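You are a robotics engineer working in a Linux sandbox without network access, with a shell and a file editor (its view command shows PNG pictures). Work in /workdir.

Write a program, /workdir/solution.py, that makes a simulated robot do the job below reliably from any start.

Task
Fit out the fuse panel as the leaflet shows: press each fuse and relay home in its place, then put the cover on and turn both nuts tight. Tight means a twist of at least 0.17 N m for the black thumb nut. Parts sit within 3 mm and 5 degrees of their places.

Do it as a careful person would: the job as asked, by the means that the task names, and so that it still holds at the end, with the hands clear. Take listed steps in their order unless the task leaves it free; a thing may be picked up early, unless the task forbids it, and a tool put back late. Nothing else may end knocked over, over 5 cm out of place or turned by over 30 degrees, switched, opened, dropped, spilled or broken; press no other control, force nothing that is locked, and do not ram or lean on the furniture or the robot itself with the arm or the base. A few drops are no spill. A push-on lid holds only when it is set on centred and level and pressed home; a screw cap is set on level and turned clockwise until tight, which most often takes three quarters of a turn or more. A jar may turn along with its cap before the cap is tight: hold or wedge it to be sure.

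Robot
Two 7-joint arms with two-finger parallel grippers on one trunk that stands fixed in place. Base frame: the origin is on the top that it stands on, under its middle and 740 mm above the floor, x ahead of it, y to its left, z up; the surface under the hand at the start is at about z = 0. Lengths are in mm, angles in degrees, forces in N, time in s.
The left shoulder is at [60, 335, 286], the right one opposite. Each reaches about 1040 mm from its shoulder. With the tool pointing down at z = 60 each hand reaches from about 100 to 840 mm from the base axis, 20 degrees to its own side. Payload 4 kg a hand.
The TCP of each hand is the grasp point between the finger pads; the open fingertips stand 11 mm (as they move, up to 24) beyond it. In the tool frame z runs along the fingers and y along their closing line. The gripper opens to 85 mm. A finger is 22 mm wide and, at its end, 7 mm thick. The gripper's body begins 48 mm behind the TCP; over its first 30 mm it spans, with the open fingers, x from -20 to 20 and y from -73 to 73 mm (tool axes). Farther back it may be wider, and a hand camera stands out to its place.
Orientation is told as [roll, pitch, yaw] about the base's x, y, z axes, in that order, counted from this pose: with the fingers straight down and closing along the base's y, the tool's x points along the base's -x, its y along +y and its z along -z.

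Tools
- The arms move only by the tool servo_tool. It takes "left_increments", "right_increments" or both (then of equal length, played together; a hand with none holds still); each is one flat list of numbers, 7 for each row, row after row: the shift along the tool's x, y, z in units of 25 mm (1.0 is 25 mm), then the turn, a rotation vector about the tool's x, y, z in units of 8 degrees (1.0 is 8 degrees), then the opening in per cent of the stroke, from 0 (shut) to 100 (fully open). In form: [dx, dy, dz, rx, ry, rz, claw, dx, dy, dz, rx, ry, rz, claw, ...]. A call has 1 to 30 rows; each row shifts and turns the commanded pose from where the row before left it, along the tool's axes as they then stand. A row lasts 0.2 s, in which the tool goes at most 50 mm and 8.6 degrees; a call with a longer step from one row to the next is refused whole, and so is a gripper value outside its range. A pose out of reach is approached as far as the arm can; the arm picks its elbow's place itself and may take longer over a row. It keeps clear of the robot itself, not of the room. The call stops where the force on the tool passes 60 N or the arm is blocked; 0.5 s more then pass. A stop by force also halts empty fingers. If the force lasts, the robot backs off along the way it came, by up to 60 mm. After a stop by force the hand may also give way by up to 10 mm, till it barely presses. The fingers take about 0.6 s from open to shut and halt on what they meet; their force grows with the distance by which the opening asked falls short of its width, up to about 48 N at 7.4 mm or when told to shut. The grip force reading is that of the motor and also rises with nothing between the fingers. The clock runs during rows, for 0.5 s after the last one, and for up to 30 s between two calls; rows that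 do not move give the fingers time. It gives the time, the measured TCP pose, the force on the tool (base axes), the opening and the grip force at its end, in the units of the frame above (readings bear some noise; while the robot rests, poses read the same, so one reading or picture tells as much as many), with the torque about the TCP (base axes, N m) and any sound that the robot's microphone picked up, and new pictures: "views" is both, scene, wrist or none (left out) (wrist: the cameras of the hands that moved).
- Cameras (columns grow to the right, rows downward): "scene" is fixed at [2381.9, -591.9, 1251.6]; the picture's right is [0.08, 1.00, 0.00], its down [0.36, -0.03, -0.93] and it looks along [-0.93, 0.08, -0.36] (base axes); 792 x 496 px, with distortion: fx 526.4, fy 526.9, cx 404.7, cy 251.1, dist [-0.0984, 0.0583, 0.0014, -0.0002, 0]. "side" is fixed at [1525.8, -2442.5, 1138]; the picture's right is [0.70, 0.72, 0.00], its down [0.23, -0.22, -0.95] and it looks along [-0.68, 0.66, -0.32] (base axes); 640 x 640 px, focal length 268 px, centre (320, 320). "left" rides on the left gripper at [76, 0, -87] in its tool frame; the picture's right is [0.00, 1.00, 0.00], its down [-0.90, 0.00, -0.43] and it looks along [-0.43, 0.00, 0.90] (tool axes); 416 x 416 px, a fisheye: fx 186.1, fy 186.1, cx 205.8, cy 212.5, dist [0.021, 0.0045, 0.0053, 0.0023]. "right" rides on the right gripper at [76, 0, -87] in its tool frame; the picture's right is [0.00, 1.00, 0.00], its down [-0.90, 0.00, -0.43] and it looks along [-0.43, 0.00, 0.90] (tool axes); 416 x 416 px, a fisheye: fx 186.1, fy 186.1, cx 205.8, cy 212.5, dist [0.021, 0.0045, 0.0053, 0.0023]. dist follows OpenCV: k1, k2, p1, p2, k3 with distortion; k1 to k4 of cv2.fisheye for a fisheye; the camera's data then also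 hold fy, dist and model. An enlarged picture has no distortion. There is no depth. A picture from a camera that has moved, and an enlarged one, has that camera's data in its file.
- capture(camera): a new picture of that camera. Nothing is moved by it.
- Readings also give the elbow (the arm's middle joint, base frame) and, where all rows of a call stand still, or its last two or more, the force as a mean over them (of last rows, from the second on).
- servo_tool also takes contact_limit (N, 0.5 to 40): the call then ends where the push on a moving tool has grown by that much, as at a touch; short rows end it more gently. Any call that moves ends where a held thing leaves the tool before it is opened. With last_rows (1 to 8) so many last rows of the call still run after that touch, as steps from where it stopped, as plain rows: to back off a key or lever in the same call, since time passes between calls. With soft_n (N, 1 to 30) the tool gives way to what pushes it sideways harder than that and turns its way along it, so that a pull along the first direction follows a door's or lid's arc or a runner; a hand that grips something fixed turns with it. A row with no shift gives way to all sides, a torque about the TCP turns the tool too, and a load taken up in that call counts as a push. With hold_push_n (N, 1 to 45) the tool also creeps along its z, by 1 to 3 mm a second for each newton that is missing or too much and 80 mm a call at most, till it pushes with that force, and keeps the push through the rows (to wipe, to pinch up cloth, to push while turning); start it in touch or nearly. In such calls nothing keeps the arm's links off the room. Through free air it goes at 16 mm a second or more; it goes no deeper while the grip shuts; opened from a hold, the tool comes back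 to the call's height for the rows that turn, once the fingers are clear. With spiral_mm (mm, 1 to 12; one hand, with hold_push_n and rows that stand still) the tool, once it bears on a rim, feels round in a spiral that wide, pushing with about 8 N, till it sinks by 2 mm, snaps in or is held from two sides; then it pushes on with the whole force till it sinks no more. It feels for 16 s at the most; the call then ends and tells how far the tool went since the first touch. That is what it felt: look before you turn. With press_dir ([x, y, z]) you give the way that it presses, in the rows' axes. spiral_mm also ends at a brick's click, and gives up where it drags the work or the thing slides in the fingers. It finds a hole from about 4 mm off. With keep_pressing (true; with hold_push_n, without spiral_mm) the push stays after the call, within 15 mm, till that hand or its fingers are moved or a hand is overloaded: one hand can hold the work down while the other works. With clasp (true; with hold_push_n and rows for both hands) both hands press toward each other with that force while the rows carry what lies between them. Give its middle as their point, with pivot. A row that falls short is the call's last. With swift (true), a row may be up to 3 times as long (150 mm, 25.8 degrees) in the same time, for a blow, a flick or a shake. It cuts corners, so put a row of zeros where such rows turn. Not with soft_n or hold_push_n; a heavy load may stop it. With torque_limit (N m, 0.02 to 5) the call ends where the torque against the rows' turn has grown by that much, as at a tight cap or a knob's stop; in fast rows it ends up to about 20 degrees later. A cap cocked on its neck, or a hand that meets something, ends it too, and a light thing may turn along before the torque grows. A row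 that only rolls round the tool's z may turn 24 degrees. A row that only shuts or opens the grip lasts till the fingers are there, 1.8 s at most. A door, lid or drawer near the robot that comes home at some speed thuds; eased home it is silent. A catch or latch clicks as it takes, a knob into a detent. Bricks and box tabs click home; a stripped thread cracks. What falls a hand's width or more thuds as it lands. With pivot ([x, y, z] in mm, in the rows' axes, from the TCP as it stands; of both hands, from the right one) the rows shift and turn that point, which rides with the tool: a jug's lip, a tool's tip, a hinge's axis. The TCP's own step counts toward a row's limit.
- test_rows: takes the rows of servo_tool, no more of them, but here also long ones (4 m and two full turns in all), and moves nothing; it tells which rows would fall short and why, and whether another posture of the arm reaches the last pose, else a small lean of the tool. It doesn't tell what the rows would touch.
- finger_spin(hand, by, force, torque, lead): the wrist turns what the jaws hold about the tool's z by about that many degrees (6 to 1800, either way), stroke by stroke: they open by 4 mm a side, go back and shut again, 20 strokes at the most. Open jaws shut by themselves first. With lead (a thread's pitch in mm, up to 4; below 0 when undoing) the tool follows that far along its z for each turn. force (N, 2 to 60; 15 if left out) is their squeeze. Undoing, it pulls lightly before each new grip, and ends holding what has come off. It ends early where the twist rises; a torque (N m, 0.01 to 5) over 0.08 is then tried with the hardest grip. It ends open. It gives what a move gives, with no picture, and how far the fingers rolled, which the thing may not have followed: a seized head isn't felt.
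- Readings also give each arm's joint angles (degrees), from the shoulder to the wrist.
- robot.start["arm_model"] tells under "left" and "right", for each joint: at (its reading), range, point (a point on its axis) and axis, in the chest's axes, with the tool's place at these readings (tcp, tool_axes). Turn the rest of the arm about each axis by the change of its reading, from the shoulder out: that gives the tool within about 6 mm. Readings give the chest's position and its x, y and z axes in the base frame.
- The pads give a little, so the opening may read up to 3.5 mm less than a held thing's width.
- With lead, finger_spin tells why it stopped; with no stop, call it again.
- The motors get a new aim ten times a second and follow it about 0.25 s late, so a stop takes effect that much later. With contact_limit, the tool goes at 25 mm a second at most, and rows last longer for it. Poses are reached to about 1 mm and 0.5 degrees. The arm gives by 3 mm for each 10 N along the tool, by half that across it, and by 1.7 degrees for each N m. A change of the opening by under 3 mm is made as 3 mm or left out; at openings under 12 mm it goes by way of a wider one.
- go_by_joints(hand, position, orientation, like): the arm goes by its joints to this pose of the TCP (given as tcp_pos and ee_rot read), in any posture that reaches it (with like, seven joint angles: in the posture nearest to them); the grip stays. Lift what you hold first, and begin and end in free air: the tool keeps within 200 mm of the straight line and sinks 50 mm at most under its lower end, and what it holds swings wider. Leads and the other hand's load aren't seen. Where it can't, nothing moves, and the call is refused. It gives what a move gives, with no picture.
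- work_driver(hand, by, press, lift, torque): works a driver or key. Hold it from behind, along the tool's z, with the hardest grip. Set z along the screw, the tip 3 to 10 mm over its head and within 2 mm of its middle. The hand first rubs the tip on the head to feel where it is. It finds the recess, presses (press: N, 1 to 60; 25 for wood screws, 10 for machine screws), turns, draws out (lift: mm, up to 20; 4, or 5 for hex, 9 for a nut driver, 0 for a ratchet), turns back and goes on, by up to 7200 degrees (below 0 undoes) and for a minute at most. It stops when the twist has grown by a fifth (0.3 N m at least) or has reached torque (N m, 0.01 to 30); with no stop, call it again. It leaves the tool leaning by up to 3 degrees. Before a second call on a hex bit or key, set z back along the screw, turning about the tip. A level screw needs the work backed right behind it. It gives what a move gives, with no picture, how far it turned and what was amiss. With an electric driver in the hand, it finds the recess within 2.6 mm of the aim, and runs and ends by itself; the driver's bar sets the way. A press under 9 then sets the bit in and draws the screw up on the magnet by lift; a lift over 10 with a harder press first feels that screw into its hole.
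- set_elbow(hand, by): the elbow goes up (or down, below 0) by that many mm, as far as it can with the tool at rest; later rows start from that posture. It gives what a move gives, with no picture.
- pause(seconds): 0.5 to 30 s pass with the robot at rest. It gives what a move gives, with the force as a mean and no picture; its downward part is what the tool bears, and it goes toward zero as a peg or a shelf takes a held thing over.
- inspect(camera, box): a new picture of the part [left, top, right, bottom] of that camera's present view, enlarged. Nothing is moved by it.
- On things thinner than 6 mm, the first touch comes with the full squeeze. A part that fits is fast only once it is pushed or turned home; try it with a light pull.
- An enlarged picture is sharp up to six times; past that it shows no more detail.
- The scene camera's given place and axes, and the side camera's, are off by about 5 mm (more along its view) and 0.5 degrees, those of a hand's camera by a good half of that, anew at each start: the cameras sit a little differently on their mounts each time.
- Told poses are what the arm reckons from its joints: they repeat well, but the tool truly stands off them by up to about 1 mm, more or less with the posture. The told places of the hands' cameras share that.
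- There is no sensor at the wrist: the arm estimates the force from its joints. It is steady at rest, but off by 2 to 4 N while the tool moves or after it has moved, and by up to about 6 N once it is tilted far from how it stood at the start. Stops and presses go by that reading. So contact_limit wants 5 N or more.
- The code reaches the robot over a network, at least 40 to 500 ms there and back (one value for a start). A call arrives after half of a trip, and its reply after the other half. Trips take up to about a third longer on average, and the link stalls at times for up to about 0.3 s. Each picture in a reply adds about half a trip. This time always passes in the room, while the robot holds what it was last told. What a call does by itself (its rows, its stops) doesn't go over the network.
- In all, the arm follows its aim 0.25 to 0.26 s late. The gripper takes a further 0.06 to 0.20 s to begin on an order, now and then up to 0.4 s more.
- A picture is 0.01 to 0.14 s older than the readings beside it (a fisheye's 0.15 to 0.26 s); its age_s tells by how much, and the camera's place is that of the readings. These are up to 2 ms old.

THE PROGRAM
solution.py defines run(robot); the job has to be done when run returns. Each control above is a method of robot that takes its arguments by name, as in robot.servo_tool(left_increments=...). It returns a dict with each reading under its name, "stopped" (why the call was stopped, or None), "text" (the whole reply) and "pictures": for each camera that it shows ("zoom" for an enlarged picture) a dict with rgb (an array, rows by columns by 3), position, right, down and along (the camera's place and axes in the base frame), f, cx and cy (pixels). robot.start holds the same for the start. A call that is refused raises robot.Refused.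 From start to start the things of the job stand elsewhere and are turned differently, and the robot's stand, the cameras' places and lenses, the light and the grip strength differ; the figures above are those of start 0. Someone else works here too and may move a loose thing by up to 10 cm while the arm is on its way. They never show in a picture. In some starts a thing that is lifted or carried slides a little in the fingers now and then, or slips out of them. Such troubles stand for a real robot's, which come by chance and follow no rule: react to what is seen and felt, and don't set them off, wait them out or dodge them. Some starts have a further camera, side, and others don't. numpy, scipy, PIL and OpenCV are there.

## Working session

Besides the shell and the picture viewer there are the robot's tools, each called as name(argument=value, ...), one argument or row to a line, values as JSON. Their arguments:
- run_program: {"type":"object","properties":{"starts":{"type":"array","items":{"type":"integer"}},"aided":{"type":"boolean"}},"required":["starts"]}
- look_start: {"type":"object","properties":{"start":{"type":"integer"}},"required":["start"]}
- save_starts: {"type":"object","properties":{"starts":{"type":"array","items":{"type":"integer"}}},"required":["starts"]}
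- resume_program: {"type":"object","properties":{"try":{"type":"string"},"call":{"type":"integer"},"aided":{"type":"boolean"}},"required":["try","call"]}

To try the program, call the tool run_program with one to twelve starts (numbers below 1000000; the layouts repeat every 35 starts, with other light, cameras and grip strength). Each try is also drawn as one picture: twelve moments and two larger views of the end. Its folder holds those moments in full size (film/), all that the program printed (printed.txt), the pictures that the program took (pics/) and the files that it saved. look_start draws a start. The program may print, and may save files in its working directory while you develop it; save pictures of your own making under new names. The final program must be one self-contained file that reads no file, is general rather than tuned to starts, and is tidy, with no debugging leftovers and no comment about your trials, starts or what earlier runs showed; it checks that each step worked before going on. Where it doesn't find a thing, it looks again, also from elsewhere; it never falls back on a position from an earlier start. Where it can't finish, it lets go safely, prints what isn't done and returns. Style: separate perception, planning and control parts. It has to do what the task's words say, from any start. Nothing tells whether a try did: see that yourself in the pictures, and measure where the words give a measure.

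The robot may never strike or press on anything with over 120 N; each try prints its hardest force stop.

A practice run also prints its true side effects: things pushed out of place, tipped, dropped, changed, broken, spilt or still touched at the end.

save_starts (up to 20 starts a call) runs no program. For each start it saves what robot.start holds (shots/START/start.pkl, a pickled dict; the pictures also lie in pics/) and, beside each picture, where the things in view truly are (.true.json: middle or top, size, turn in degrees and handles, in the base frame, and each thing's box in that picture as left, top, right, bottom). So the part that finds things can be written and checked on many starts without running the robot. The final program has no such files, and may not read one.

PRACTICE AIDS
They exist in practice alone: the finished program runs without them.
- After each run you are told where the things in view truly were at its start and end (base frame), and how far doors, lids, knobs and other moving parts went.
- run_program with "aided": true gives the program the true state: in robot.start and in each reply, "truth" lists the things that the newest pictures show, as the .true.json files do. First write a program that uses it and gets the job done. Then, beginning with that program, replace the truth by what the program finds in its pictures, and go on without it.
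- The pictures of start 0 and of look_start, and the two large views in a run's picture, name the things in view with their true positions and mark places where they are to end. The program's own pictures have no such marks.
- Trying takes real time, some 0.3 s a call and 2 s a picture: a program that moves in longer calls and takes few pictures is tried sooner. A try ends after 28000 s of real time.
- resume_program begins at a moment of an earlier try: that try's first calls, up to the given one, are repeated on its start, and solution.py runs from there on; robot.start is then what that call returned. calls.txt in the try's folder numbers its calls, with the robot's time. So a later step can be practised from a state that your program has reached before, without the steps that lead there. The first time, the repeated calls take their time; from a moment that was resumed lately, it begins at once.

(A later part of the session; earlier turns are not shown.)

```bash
                if not arm.hold:
                    arm.open(arm.width + 6)
                arm.aim = arm.T
                arm.move(arm.T @ pose(-HOVER * Z))
            if arm.hold:
                self.set_down(self.use(arm))

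    def fit(self, kind, seat):
        passed_over = []
        for _ in range(4):
            try:
                arm = self.fetch(kind, seat, passed_over)
                self.plug_in(arm, seat)
                self.scene.seated.append(Thing(kind, seat))
                return True
            except Setback as setback:
                print(f"Trying again: {setback}.")
                self.recover()
        return False

    def prepare(self):
        for arm in self.arms:
            arm.move(at_height(arm.T, 345))
        for arm in self.arms:
            self.calibrate(arm)
        self.find_leaflet()
        self.survey()

    def work(self):
        for kind in LEAFLET:
            for seat in (self.scene.panel @ kind.seats)[len(kind.seats) - self.scene.wanted(kind):]:
                if kind.form in SOCKETS:
                    self.fit(kind, seat)


def run(robot):
    job = Job(robot)
    job.prepare()
    job.work()
E
cat >> dev/dbg.py <<'E'
def print(*a): log('PRINT', *a)
def _fmt(x):
    if isinstance(x, Arm): return x.side[0].upper()
    if isinstance(x, Thing): return f"<{x.kind.name} {x.T[:3,3].round(1)} up{x.T[2,:3]} s={x.score:.2f}>"
    if isinstance(x, Kind): return x.name
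    if isinstance(x, Hold): return f"hold{x.T[:3,3].round(1)}z{x.T[:3,2]}w{x.width}"
    if isinstance(x, np.ndarray): return str(x[:3, 3].round(1)) if x.shape == (4, 4) else str(x.round(1)) if x.size < 8 else '..'
    if isinstance(x, (list, tuple)): return '..'
    return f'{x:.1f}' if isinstance(x, float) else str(x)
def _trace(cls, name, before=False):
    f = getattr(cls, name)
    def g(self, *a, **k):
        if before: log(name.upper(), *map(_fmt, a))
        r = f(self, *a, **k)
        if not before: log('  ', name, *map(_fmt, a), '->', _fmt(r), *((_fmt(self), self.T[:3, 3].round(1), 'F', self.force, 'w', self.width) if cls is Arm else ()))
        return r
    setattr(cls, name, g)
for _n in ('pick', 'set_down', 'hand_over', 'plug_in', 'recover', 'survey', 'put_cover', 'screw_on', 'drag'):
    if hasattr(Job, _n): _trace(Job, _n, True)
for _n in ('feel', 'feel_round', 'shut', 'settle'): _trace(Arm, _n)
_SHAPES = [k.form.shape for k in LEAFLET] + list(SOCKETS.values()) + [PANEL] + [globals().get('STUD')]
_refine, _locate, _calibrate, _fit = refine, locate, calibrate, Job.fit
def refine(shape, colour, T, views, slack, axes=np.eye(3), twins=spins(1)):
    S, s = _refine(shape, colour, T, views, slack, axes, twins)
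    log('   refine v', views[0].n, difference(S, T) @ np.kron(np.eye(2), axes), f'{s:.2f}')
    keep('refine', shape=_SHAPES.index(shape), colour=colour, T=T, views=[v.n for v in views], slack=slack, axes=axes, twins=twins, S=S, s=s)
    return S, s
def locate(thing, views):
    r = _locate(thing, views); log('   locate v', views[0].n, f'{thing.score:.2f}', thing.T[:2, 3].round(), _fmt(r))
    keep('locate', shape=LEAFLET.index(thing.kind), T=thing.T, views=[v.n for v in views], S=r.T, s=r.score); return r
def calibrate(views, panel):
    m, P, e = _calibrate(views, panel); log('cal', difference(m, np.eye(4)), P[:3, 3], f'{heading(P[:3, 0]):.2f} {e:.2f}'); return m, P, e
def _dump(job):
    f = lambda L: [(LEAFLET.index(t.kind), t.T, t.score) for t in L]
    return dict(arms=[(a.mount, a.base, a.grey, a.aim, a.opening) for a in job.arms], panel=job.scene.panel, leaflet=job.scene.leaflet, sighted=f(job.scene.sighted), seated=f(job.scene.seated))
def _restore(job, d):
    f = lambda L: [Thing(LEAFLET[k], T, s) for k, T, s in L]
    for a, v in zip(job.arms, d['arms']): a.mount, a.base, a.grey, a.aim, a.opening = v; a.T = a.base @ a.T
    job.scene = Scene(d['panel'], d['leaflet'], f(d['sighted']), f(d['seated'])); job.surveys = 1
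def _fit2(self, kind, seat):
    log('==== FIT', kind.name, seat[:3, 3].round(1), f"real {time.time() - _state['t0']:.0f}", *(a.joints.round() for a in self.arms)); keep('state', calls=_state['calls'], **_dump(self))
    return _fit(self, kind, seat)
Job.fit = _fit2
E
dev/build.sh dev/lib.py; dev/build.sh solution.py dev/dbg.py; cat > tmp/t5.py <<'E'
from t2 import *
F=pickle.load(open('tmp/found.pkl','rb'));PL=pickle.load(open('tmp/panels.pkl','rb'))
class Rb: start=pickle.load(open('/workdir/shots/0/start.pkl','rb'))
job=Job(Rb);s=0
job.scene=sc=Scene(*PL[s],[Thing(LEAFLET[k],T,v) for k,T,v in F[s]])
for k in LEAFLET:
    for th in sc.loose(k)[:2]:
        t=time.time();g=next(grasps(th,[a.chain for a in job.arms],sc.obstacles(th),lambda n,h:8*(not(h.passable or h.upright))),None)
        if g is None: print(k.name,'none',time.time()-t);continue
        n,T,o,h=g;a=job.arms[n];t1=time.time()-t;w=job.way(a,T@pose(-60*Z));sd=set_downs(h,T,a.chain,[a.chain for a in job.arms],sc.obstacles(th))
        print(k.name,n,T[:3,3],T[:3,2],round(o,1),h.T[:3,3],h.passable,round(t1,1),len(w or []),sd[0][:3,3],round(time.time()-t,1))
        if h.passable:
            G,K,hb=next(handovers(h,a.sign,[np.array([400,-170,90.])]));print('    ',G[:3,2],K[:3,2],hb.T[:3,3],len(job.way(a,G,h) or []),len(job.way(job.other(a),K) or []),len(seatings(hb,sc.panel@k.seats[0],sc.fixed())))
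E
python tmp/t5.py
```

```text
brown relay 0 [ 496.05 -258.46   28.54] [-0.01  0.01 -1.  ] 42.0 [ 0.    0.   14.65] True 0.1 1 [ 399.95 -180.03   28.65] 0.2
     [-0.    0.71 -0.71] [ 0.   -0.71 -0.71] [ 0.   -0.   19.65] 1 1 1
white relay 0 [227.74 181.84  27.93] [-0.01 -0.01 -1.  ] 42.0 [-0.    0.   14.65] True 0.1 0 [ 400.   -159.89   28.65] 0.3
     [ 0.    0.7  -0.71] [ 0.   -0.7  -0.71] [ 0.   -0.   19.65] 1 1 1
black relay 1 [ 253.93 -234.72   28.4 ] [ 0.02  0.   -1.  ] 42.0 [ 0.    0.   14.65] True 0.1 1 [ 240.   -240.17   28.65] 0.2
     [-0.   -0.7  -0.71] [-0.    0.7  -0.71] [ 0.    0.   19.65] 1 0 1
flasher relay 0 [ 322.44 -132.58   33.46] [-0.03 -0.   -1.  ] 44.0 [ 0.   -0.   18.69] True 0.5 1 [ 360.14 -160.     34.77] 0.7
     [-0.    0.71 -0.7 ] [ 0.   -0.71 -0.7 ] [-0.    0.   20.49] 1 1 1
yellow fuse 1 [168.27  41.06  24.95] [-0.  0. -1.] 43.2 [-0.    0.   20.85] True 0.1 1 [ 239.39 -160.     25.3 ] 0.2
     [-0.   -0.7  -0.72] [ 0.    0.7  -0.72] [ 0.    0.   19.09] 1 3 2
yellow fuse 1 [381.03  79.26  24.43] [-0. -0. -1.] 36.2 [ 3.    0.   20.15] True 0.2 1 [398.76 122.15  24.67] 0.2
     [ 0.   -0.7  -0.72] [ 0.    0.7  -0.72] [ 0.    0.   19.09] 1 0 2
green fuse 1 [ 310.76 -212.46   24.58] [-0.  0. -1.] 43.2 [-0.    0.   20.15] True 0.1 1 [ 320.09 -219.84   24.6 ] 0.2
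     [ 0.   -0.7  -0.71] [-0.    0.7  -0.71] [ 0.    0.   19.09] 1 3 2
green fuse 1 [440.38  51.18  27.44] [-0. -0. -1.] 43.2 [ 0.   -0.   23.55] True 0.3 1 [ 400.3 -160.    28. ] 0.3
     [-0.   -0.7  -0.71] [-0.    0.7  -0.71] [ 0.    0.   19.09] 1 0 2
orange fuse 1 [296.18 132.88  25.43] [-0.02 -0.02 -1.  ] 43.2 [ 0.   -0.   21.55] True 0.1 1 [280.45 120.    26.  ] 0.2
     [ 0.   -0.71 -0.7 ] [ 0.    0.71 -0.7 ] [ 0.    0.   19.09] 1 0 2
orange fuse 1 [475.    14.41  29.24] [ 0.   -0.02 -1.  ] 43.2 [-0.   -0.   20.85] True 0.1 1 [ 400.44 -160.     25.3 ] 0.2
     [-0.   -0.7  -0.71] [ 0.    0.7  -0.71] [ 0.    0.   19.09] 1 3 2
red fuse 0 [ 568.73 -248.37   25.23] [ 0.   -0.04 -1.  ] 43.2 [ 0.    0.   20.85] True 0.1 1 [ 399.54 -180.     25.3 ] 0.2
     [-0.    0.7  -0.71] [-0.   -0.7  -0.71] [ 0.    0.   19.09] 1 1 2
blue fuse 1 [ 534.45 -167.35   25.14] [-0.01 -0.01 -1.  ] 43.2 [ 0.    0.   20.85] True 0.1 0 [ 440.   -160.43   25.3 ] 0.2
     [ 0.   -0.71 -0.7 ] [-0.    0.71 -0.7 ] [ 0.    0.   19.09] 1 3 2
blue fuse 0 [455.95 132.22  24.98] [-0.01  0.03 -1.  ] 43.2 [ 0.    0.   20.85] True 0.1 0 [439.74 120.    25.3 ] 0.2
     [ 0.    0.7  -0.71] [ 0.   -0.7  -0.71] [ 0.    0.   19.09] 0 1 2
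thumb nut 1 [642.58 141.89  26.06] [ 0.01 -0.   -1.  ] 38.0 [-0.    0.   20.52] False 0.6 1 [400.26 140.99  26.49] 0.7
thumb nut 0 [ 857.31 -187.16   27.72] [ 0.5   0.01 -0.87] 38.0 [-9.    0.   20.52] False 0.6 1 [ 437.32 -160.     28.24] 0.8
```

```bash
cd /workdir && ls && wc dev/src/* dev/*.py && cat dev/src/a_head.py dev/src/b_models.py
```

```text
dev
pics
runs
shots
solution.py
start0
tmp
   156    616   4883 dev/src/a_head.py
   261   1482  12190 dev/src/b_models.py
   317   2019  16210 dev/src/c_see.py
   281   1850  14293 dev/src/d_plan.py
   120    644   6115 dev/src/e_arm.py
   309   1653  14752 dev/src/f_job.py
    40    108   2195 dev/ba.py
    52    128   2850 dev/base.py
    66    507   4463 dev/dbg.py
     9     27    406 dev/ed.py
    93    310   5313 dev/exp_motion.py
  1444   8264  68443 dev/lib.py
    10     29    447 dev/m.py
    10     26    530 dev/mos.py
    18     44    683 dev/sheet.py
    69    199   3946 dev/u.py
  3255  17906 157719 total
"""Fit out the fuse panel: relays, fuses, cover and thumb nuts, in the leaflet's order.

The parts lie on their sides, so one hand picks a part from above and passes it to the other, which
takes it by its head and presses it home. Lengths are in mm, angles in degrees, poses are 4x4
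matrices in the base frame unless a name says otherwise.
"""
import itertools
from dataclasses import dataclass, field
from functools import cached_property

import cv2
import numpy as np
from scipy import ndimage
from scipy.optimize import least_squares
from scipy.spatial import ConvexHull
from scipy.spatial.transform import Rotation

# ======================================================================================
# Geometry
# ======================================================================================

X, Y, Z = np.eye(3)
DOWN = np.diag([-1.0, 1.0, -1.0])


def length(v):
    return np.sqrt(dot(v, v))


def unit(v):
    return v / np.maximum(length(v), 1e-9)[..., None]


def dot(a, b):
    return np.einsum("...i,...i", a, b)


def rotation(vector):
    """Rotation matrix (or a stack of them) from a rotation vector."""
    matrices = Rotation.from_rotvec(np.reshape(vector, (-1, 3)), degrees=True).as_matrix()
    return matrices.reshape(*np.shape(vector), 3)


def turn(axis, degrees):
    return rotation(np.asarray(degrees)[..., None] * axis)


def rotvec(R):
    return Rotation.from_matrix(R).as_rotvec(degrees=True)


def swing(a, b):
    """The shortest rotation that takes direction a to direction b."""
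    return turn(unit(np.cross(a, b)), angle_between(a, b))


def angle_between(a, b):
    return np.degrees(np.arccos(np.clip(dot(unit(a), unit(b)), -1, 1)))


def heading(v):
    return np.degrees(np.arctan2(v[1], v[0]))


def pose(p=(0, 0, 0), R=np.eye(3)):
    """Pose (or a stack of them) from positions and rotations."""
    p, R = np.asarray(p, float), np.asarray(R, float)
    T = np.zeros(np.broadcast_shapes(p.shape[:-1], R.shape[:-2]) + (4, 4))
    T[..., :3, :3], T[..., :3, 3], T[..., 3, 3] = R, p, 1
    return T


def inverse(T):
    return np.linalg.inv(T)


def place(T, points):
    """Points given in the frame T (or in each of a stack), seen from outside."""
    points = np.asarray(points, float)
    moved = points @ np.swapaxes(T[..., :3, :3], -1, -2)
    return moved + (T[..., :3, 3] if points.ndim == 1 else T[..., None, :3, 3])


def shifted(T, by):
    return pose(T[..., :3, 3] + by, T[..., :3, :3])


def at_height(T, z):
    return shifted(T, (z - T[2, 3]) * Z)


def nudged(T, step):
    """T shifted by step[:3] and turned about its own origin by the rotation vector step[3:]."""
    return pose(T[..., :3, 3] + step[..., :3], rotation(step[..., 3:]) @ T[..., :3, :3])


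def difference(T, start):
    """The step for which nudged(start, step) is T."""
    return np.r_[T[:3, 3] - start[:3, 3], rotvec(T[:3, :3] @ start[:3, :3].T)]


def apart(A, B):
    """Distance and angle between two poses."""
    step = difference(A, B)
    return np.linalg.norm(step[:3]), np.linalg.norm(step[3:])


def tool_axes(yaw, pointing=-Z):
    """Tool orientation: fingers down, turned by yaw, then leant to point the given way."""
    return swing(-Z, np.asarray(pointing, float)) @ turn(Z, yaw) @ DOWN


def grid(*axes):
    return np.stack(np.meshgrid(*axes, indexing="ij"), -1).reshape(-1, len(axes)).astype(float)


def spins(count):
    """Poses that divide a full turn about z evenly."""
    return pose(R=turn(Z, np.arange(count) * 360 / count))


def extent(e):
    return (-e, e) if np.isscalar(e) else e


def box(x, y, z):
    """A box, as the map from the cube of half width 1; each extent is a half width or two limits."""
    limits = np.array([extent(x), extent(y), extent(z)], float)
    return pose(limits.mean(1), np.diag(np.ptp(limits, axis=1) / 2))


def post(radius, z):
    """Four boxes that together enclose a cylinder closely."""
    return spins(8)[:4] @ box(radius, 0.41 * radius, z)


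def bulk(boxes):
    """Half widths of boxes along the base axes."""
    return np.abs(boxes[..., :3, :3]).sum(-1)


def clearance(bodies, obstacles, enough):
    """The gap between each body (a row of boxes) and the obstacles, up to enough; below 0 they overlap."""
    between = bodies[:, :, None, :3, 3] - obstacles[:, :3, 3]
    near = (np.abs(between) < bulk(bodies)[:, :, None] + bulk(obstacles) + enough).all(-1)
    body, member, obstacle = np.nonzero(near)
    sides = np.concatenate([bodies[body, member, :3, :3], obstacles[obstacle, :3, :3]], -1)
    rows = np.swapaxes(sides, 1, 2)
    crossed = np.cross(rows[:, :3, None], rows[:, None, 3:]).reshape(-1, 9, 3)
    axes = unit(np.concatenate([rows, crossed], 1) + 1e-6)
    gaps = np.abs(dot(axes, between[near][:, None])) - np.abs(axes @ sides).sum(-1)
    least = np.full(len(bodies), float(enough))
    np.minimum.at(least, body, gaps.max(-1))
    return least


# ======================================================================================
# Models: what the things of the job look like and where they belong
# ======================================================================================


def cuboid(x, y, z):
    return grid(extent(x), extent(y), extent(z))


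def drum(radius, z, sides=36):
    ring = radius * turn(Z, np.arange(sides) * 360 / sides) @ X
    return np.vstack([ring + level * Z for level in extent(z)])


def blade(at, yaw, width, reach):
    """Corners of a flat contact with a tapered tip."""
    corners = np.vstack([cuboid(width / 2, 0.4, (0, reach - 1.8)), cuboid(width / 2 - 1.2, 0.2, [reach])])
    return place(pose(at, turn(Z, yaw)), corners)


def sheet(z):
    return z - 0.02, z + 0.02


@dataclass
class Piece:
    """The convex hull of some corners, grown by a rounding. No colour means the thing's own."""
    corners: np.ndarray
    colour: str = None
    rounding: float = 0.0
    creases: bool = False

    @cached_property
    def hull(self):
        return ConvexHull(self.corners)

    @cached_property
    def edges(self):
        """Points along the edges, with the edge's direction and the normals on either side."""
        normals, rows = self.hull.equations[:, :3], []
        for i, neighbours in enumerate(self.hull.neighbors):
            for j in neighbours:
                if i < j and normals[i] @ normals[j] < 0.9999:
                    a, b = self.corners[np.intersect1d(*self.hull.simplices[[i, j]])]
                    n = round(length(b - a) / 0.7)
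                    rows += [(a + (b - a) * (k + 0.5) / n, unit(b - a), *normals[[i, j]]) for k in range(n)]
        return np.swapaxes(rows, 0, 1)

    @cached_property
    def skin(self):
        """Points spread over the faces, with their normals."""
        random = np.random.default_rng(0)
        triangles = self.corners[self.hull.simplices]
        area = length(np.cross(triangles[:, 1] - triangles[:, 0], triangles[:, 2] - triangles[:, 0]))
        chosen = random.choice(len(area), int(12 * area.sum() ** 0.3), p=area / area.sum())
        points = np.einsum("nk,nki->ni", random.dirichlet([1, 1, 1], len(chosen)), triangles[chosen])
        return points, self.hull.equations[chosen, :3]

    def outline(self, eye, margin=0.0):
        """Points and directions of the edges that show from the eye."""
        points, tangents, left, right = self.edges
        sees_left, sees_right = dot(left, eye - points) > 0, dot(right, eye - points) > 0
        rim = sees_left != sees_right
        crease = sees_left & sees_right & (dot(left, right) < 0.6) & self.creases
        outward = unit(np.cross(tangents, eye - points))
        outward *= np.sign(dot(outward, left + right))[:, None]
        points = points + (self.rounding + margin) * np.where(rim[:, None], outward, unit(left + right))
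        return np.c_[points, tangents][rim | crease]

    def hides(self, points, eye):
        planes = np.unique(self.hull.equations.round(5), axis=0)
        outside = points @ planes[:, :3].T + planes[:, 3] - self.rounding
        slope = unit(eye - points) @ planes[:, :3].T + 1e-9
        crossing = -outside / slope
        return np.where(slope < 0, crossing, 0.1).max(1) < np.where(slope > 0, crossing, np.inf).min(1)


class Shape:
    """Pieces, with a sample of the edges and faces that show from each of many directions."""

    def __init__(self, pieces, samples=80, flat=False):
        self.pieces, self.samples, self.flat = pieces, samples, flat
        heights = np.linspace(-1, 1, 1 if flat else 500)
        round_about = turn(Z, 137.508 * np.arange(len(heights))) @ X
        self.directions = round_about * np.sqrt(1 - heights**2)[:, None] + np.outer(heights, Z)
        self.pins = [piece for piece in pieces if piece.colour == "brass"]
        self.colours = list(dict.fromkeys(piece.colour for piece in pieces)) + ["not brass"] * bool(self.pins)

    @cached_property
    def aspects(self):
        return [np.array(table, np.float32) for table in zip(*map(self.aspect, 170 * self.directions))]

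    def aspect(self, eye):
        edges, faces = [], [(0, 0, 0, -1)]
        for piece in self.pieces:
            points, normals = piece.skin
            points = points[(dot(normals, eye - points) > 0) & (piece.colour != "any")]
            colour = np.full(len(points), self.colours.index(piece.colour))
            for found, rows in ((edges, piece.outline(eye)), (faces, np.c_[points, colour])):
                for other in self.pieces:
                    if other is not piece and not self.flat:
                        rows = rows[~other.hides(rows[:, :3], eye)]
                found += list(rows)
        for pin in self.pins:
            beside = pin.outline(eye, margin=1.2)[:, :3]
            for other in self.pins:
                beside = beside[~other.hides(2 * beside - eye, eye)]
            faces += [(*point, len(self.colours) - 1) for point in beside]
        edges, faces = np.array(edges), np.array(faces)
        apparent = np.cumsum(length(np.cross(edges[:, 3:], eye - edges[:, :3])))
        return (edges[np.searchsorted(apparent, np.linspace(0, apparent[-1], self.samples))],
                faces[np.linspace(0, len(faces) - 1, self.samples).astype(int)])

    def seen_from(self, eye, poses):
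        """For each pose: edge rows (point, direction) and face rows (point, colour number)."""
        toward = np.einsum("ni,nij->nj", eye - poses[:, :3, 3], poses[:, :3, :3])
        nearest = np.argmax(toward @ self.directions.T, axis=1)
        return [table[nearest] for table in self.aspects]


@dataclass(eq=False)
class Pinch:
    """A way to hold a thing: the jaws close along the frame's y, and must cover a share of the contacts."""
    frame: np.ndarray
    width: float
    contacts: np.ndarray
    share: float

    @property
    def endwise(self):
        return abs(self.frame[2, 1]) > 0.5


def pinches_round(frames, width, x, z, share):
    contacts = grid(np.linspace(*extent(x), 7), [0], np.linspace(*extent(z), 9))
    return [Pinch(frame, width, contacts, share) for frame in frames]


def pinch_endwise(body, pins, tips):
    frame = pose(pins / 2 * Z, turn(X, 90))
    return Pinch(frame, body + pins, np.c_[tips, np.zeros(len(tips))] @ frame[:3, :3], 0.7)


@dataclass(eq=False)
class Form:
    """The build of a thing. Its frame lies in the middle of what the fingers hold, with z into its seat."""
    shape: Shape
    boxes: np.ndarray
    pinches: list
    rests: np.ndarray  # the poses in which it lies on a level top, but for its heading
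    twins: np.ndarray  # turns that leave it looking nearly the same
    hold: float  # z down to which the fingertips reach when it is put in place
    stroke: float  # how far it goes down from meeting its seat to being home
    ways: int = 1  # in how many headings it fits its seat

    @cached_property
    def radius(self):
        return length(place(self.boxes, cuboid(1, 1, 1))).max()


def pin_pieces(layout, z, width, reach, colour):
    return [Piece(blade((*at, z), yaw, width, reach), colour) for at, yaw in layout]


def socket_pieces(layout, plate, slot):
    holes = [place(pose((*at, 0), turn(Z, yaw)), cuboid(slot / 2, 1, sheet(0))) for at, yaw in layout]
    return [Piece(corners, "any") for corners in [cuboid(*plate, sheet(0)), *holes]]


FUSE_PINS = [((-8.3, 0), 0), ((8.3, 0), 0)]
RELAY_PINS = [((0, -8.4), 90), ((-8.4, 0), 90), ((8.4, 0), 90), ((0, 8.4), 0)]
FLASHER_PINS = [((0, -8.4), 0), ((-8.4, 2), 90), ((8.4, 2), 90)]
CUBE_TURNS = pose(R=Rotation.create_group("O").as_matrix())

FUSE = Form(
    Shape([Piece(cuboid(14.1, 3.95, (-10.3, -7.8)), rounding=0.5, creases=True),
           Piece(cuboid(13.5, 3.4, (-7.8, 10.3)), rounding=0.5, creases=True),
           *pin_pieces(FUSE_PINS, 10.8, 8, 12.7, "any")]),
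    np.array([box(14.6, 4.45, 10.8), box(12.3, 0.4, (10.8, 23.5))]),
    [*pinches_round(spins(4)[1:2], 29.2, 4, 10, 0.3), *pinches_round(spins(1), 8.9, 14, 10, 0.25),
     pinch_endwise(21.6, 12.7, [(-7, 0), (7, 0)])],
    pose(4.45 * Z, turn(X, 90))[None], CUBE_TURNS, hold=5.2, stroke=12.7, ways=2)
RELAY = Form(
    Shape([Piece(cuboid(13, 13, 12), rounding=1, creases=True), *pin_pieces(RELAY_PINS, 13, 6.3, 11.5, "brass")], 120),
    np.array([box(14, 14, 13), box(8.8, (-11.5, 8.8), (13, 24.5))]),
    [*pinches_round(spins(4)[:2], 28, 13, 12, 0.15), pinch_endwise(26, 11.5, [at for at, _ in RELAY_PINS])],
    pose(14 * Z, turn(X, 90)) @ spins(4), CUBE_TURNS, hold=4, stroke=11.5)
FLASHER = Form(
    Shape([Piece(drum(13.9, (-15.75, 13)), rounding=1, creases=True), Piece(drum(14.9, (14.25, 16.25)), "any", 0.5),
           *pin_pieces(FLASHER_PINS, 16.75, 6.3, 11.5, "brass")], 120),
    np.array([*post(15, 16.75), box(8.8, (-8.8, 5.2), (16.75, 28.25))]),
    [*pinches_round(spins(36)[:18], 30, 2, 14, 0.35), pinch_endwise(33.5, 11.5, [at for at, _ in FLASHER_PINS])],
    pose(15.4 * Z, turn(X, 90)) @ spins(6), spins(24), hold=3, stroke=11.5)
NUT = Form(
    Shape([Piece(drum(12, 6), creases=True), Piece(drum(3, 6.1), "any", creases=True)]),
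    post(12, 6),
    [*pinches_round(spins(24)[:12], 24, 1, 5.5, 0.4), pinch_endwise(12, 0, grid([-6, 6], [-6, 6]))],
    pose(6 * Z, DOWN)[None], CUBE_TURNS, hold=4, stroke=13.5, ways=24)
COVER = Form(
    Shape([Piece(cuboid(29.4, 5.4, sheet(-7.4)), "any"), Piece(cuboid(28, 4, sheet(0))),
           Piece(cuboid(91, 78, sheet(8)), "any"),
           *(Piece(cuboid(17.5, 13, sheet(56)) + x * X) for x in (-108.5, 108.5)),
           *(Piece(drum(3.6, sheet(56), 24) + x * X, "any") for x in (-114, 114))], 300, flat=True),
    np.array([box(30, 6, 8), box(91, 78, (8, 60)), box(126, 13, (56, 60))]),
    [*pinches_round(spins(1), 12, 10, 7, 0.4), *pinches_round(spins(4)[1:2], 60, 5, 7, 0.5)],
    pose(60 * Z, DOWN)[None], spins(1), hold=6, stroke=17.5, ways=2)

# The panel's frame lies on the table under the middle of its inner row of fuses.
SOCKET_HEIGHT = 24
SOCKETS = {FUSE: Shape(socket_pieces(FUSE_PINS, (14.35, 3.3), 9.2), flat=True),
           RELAY: Shape(socket_pieces(RELAY_PINS, (13.9, 13.9), 7.4), 120, flat=True),
           FLASHER: Shape(socket_pieces(FLASHER_PINS, (13.9, 13.9), 7.4), 120, flat=True)}
STUDS = pose([(-114, 2, 0), (114, 2, 0)])
FIXTURES = np.array([
    box(128, (-80, 84), (0, 4)), box(87.5, (-72.5, 76.5), (0, SOCKET_HEIGHT)),
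    *(stud @ solid for stud in STUDS for solid in (*post(10, (0, 14)), box(3, 3, (0, 31.5)))),
    box((-334, -164), (-76.5, 15), (0, 17)), box((-345, -154), (-76.5, 15), (0, 3)),
    box((-339, -163), (50.5, 90.5), (0, 16)), box((-349.5, -153), (50.5, 90.5), (0, 3))])
EASEL = np.array([pose(R=turn(X, -18)) @ box((-5, 430), (0, 150), (0, 300))])
TABLE = box(2000, 2000, (-100, 0))
TRUNK = np.array([box(35, 60, (0, 900)), *(box((0, 120), (y - 60, y + 60), (0, 200)) for y in (-335, 335))])


@dataclass(eq=False)
class Kind:
    name: str
    form: Form
    colour: str
    seats: np.ndarray  # in the panel's frame


def fuse_kind(colour):
    rows = {0: "yellow blue green orange yellow green", -46: "green yellow red yellow blue orange"}
    at = [(28 * i - 70, y, SOCKET_HEIGHT + 10.8)
          for y, row in rows.items() for i, name in enumerate(row.split()) if name == colour]
    return Kind(f"{colour} fuse", FUSE, colour, pose(at, tool_axes(90)))


LEAFLET = [
    *(Kind(f"{colour} relay", RELAY, colour, pose([(x, 52, SOCKET_HEIGHT + 13)], DOWN))
      for colour, x in (("brown", -66), ("white", -22), ("black", 22))),
    Kind("flasher relay", FLASHER, "silver", pose([(66, 52, SOCKET_HEIGHT + 16.75)], DOWN)),
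    *map(fuse_kind, ("yellow", "green", "orange", "red", "blue")),
    Kind("cover", COVER, "black", pose([(0, 2, 74)], DOWN)),
    Kind("thumb nut", NUT, "black", STUDS @ pose(24 * Z, DOWN))]
PANEL = Shape([Piece(place(at_height(seat, SOCKET_HEIGHT), piece.corners), "any")
               for kind in LEAFLET if kind.form in SOCKETS
               for seat in kind.seats for piece in SOCKETS[kind.form].pieces], 600, flat=True)


@dataclass(eq=False)
class Thing:
    kind: Kind
    T: np.ndarray
    score: float = 1.0

    @property
    def boxes(self):
        return self.T @ self.kind.form.boxes
```

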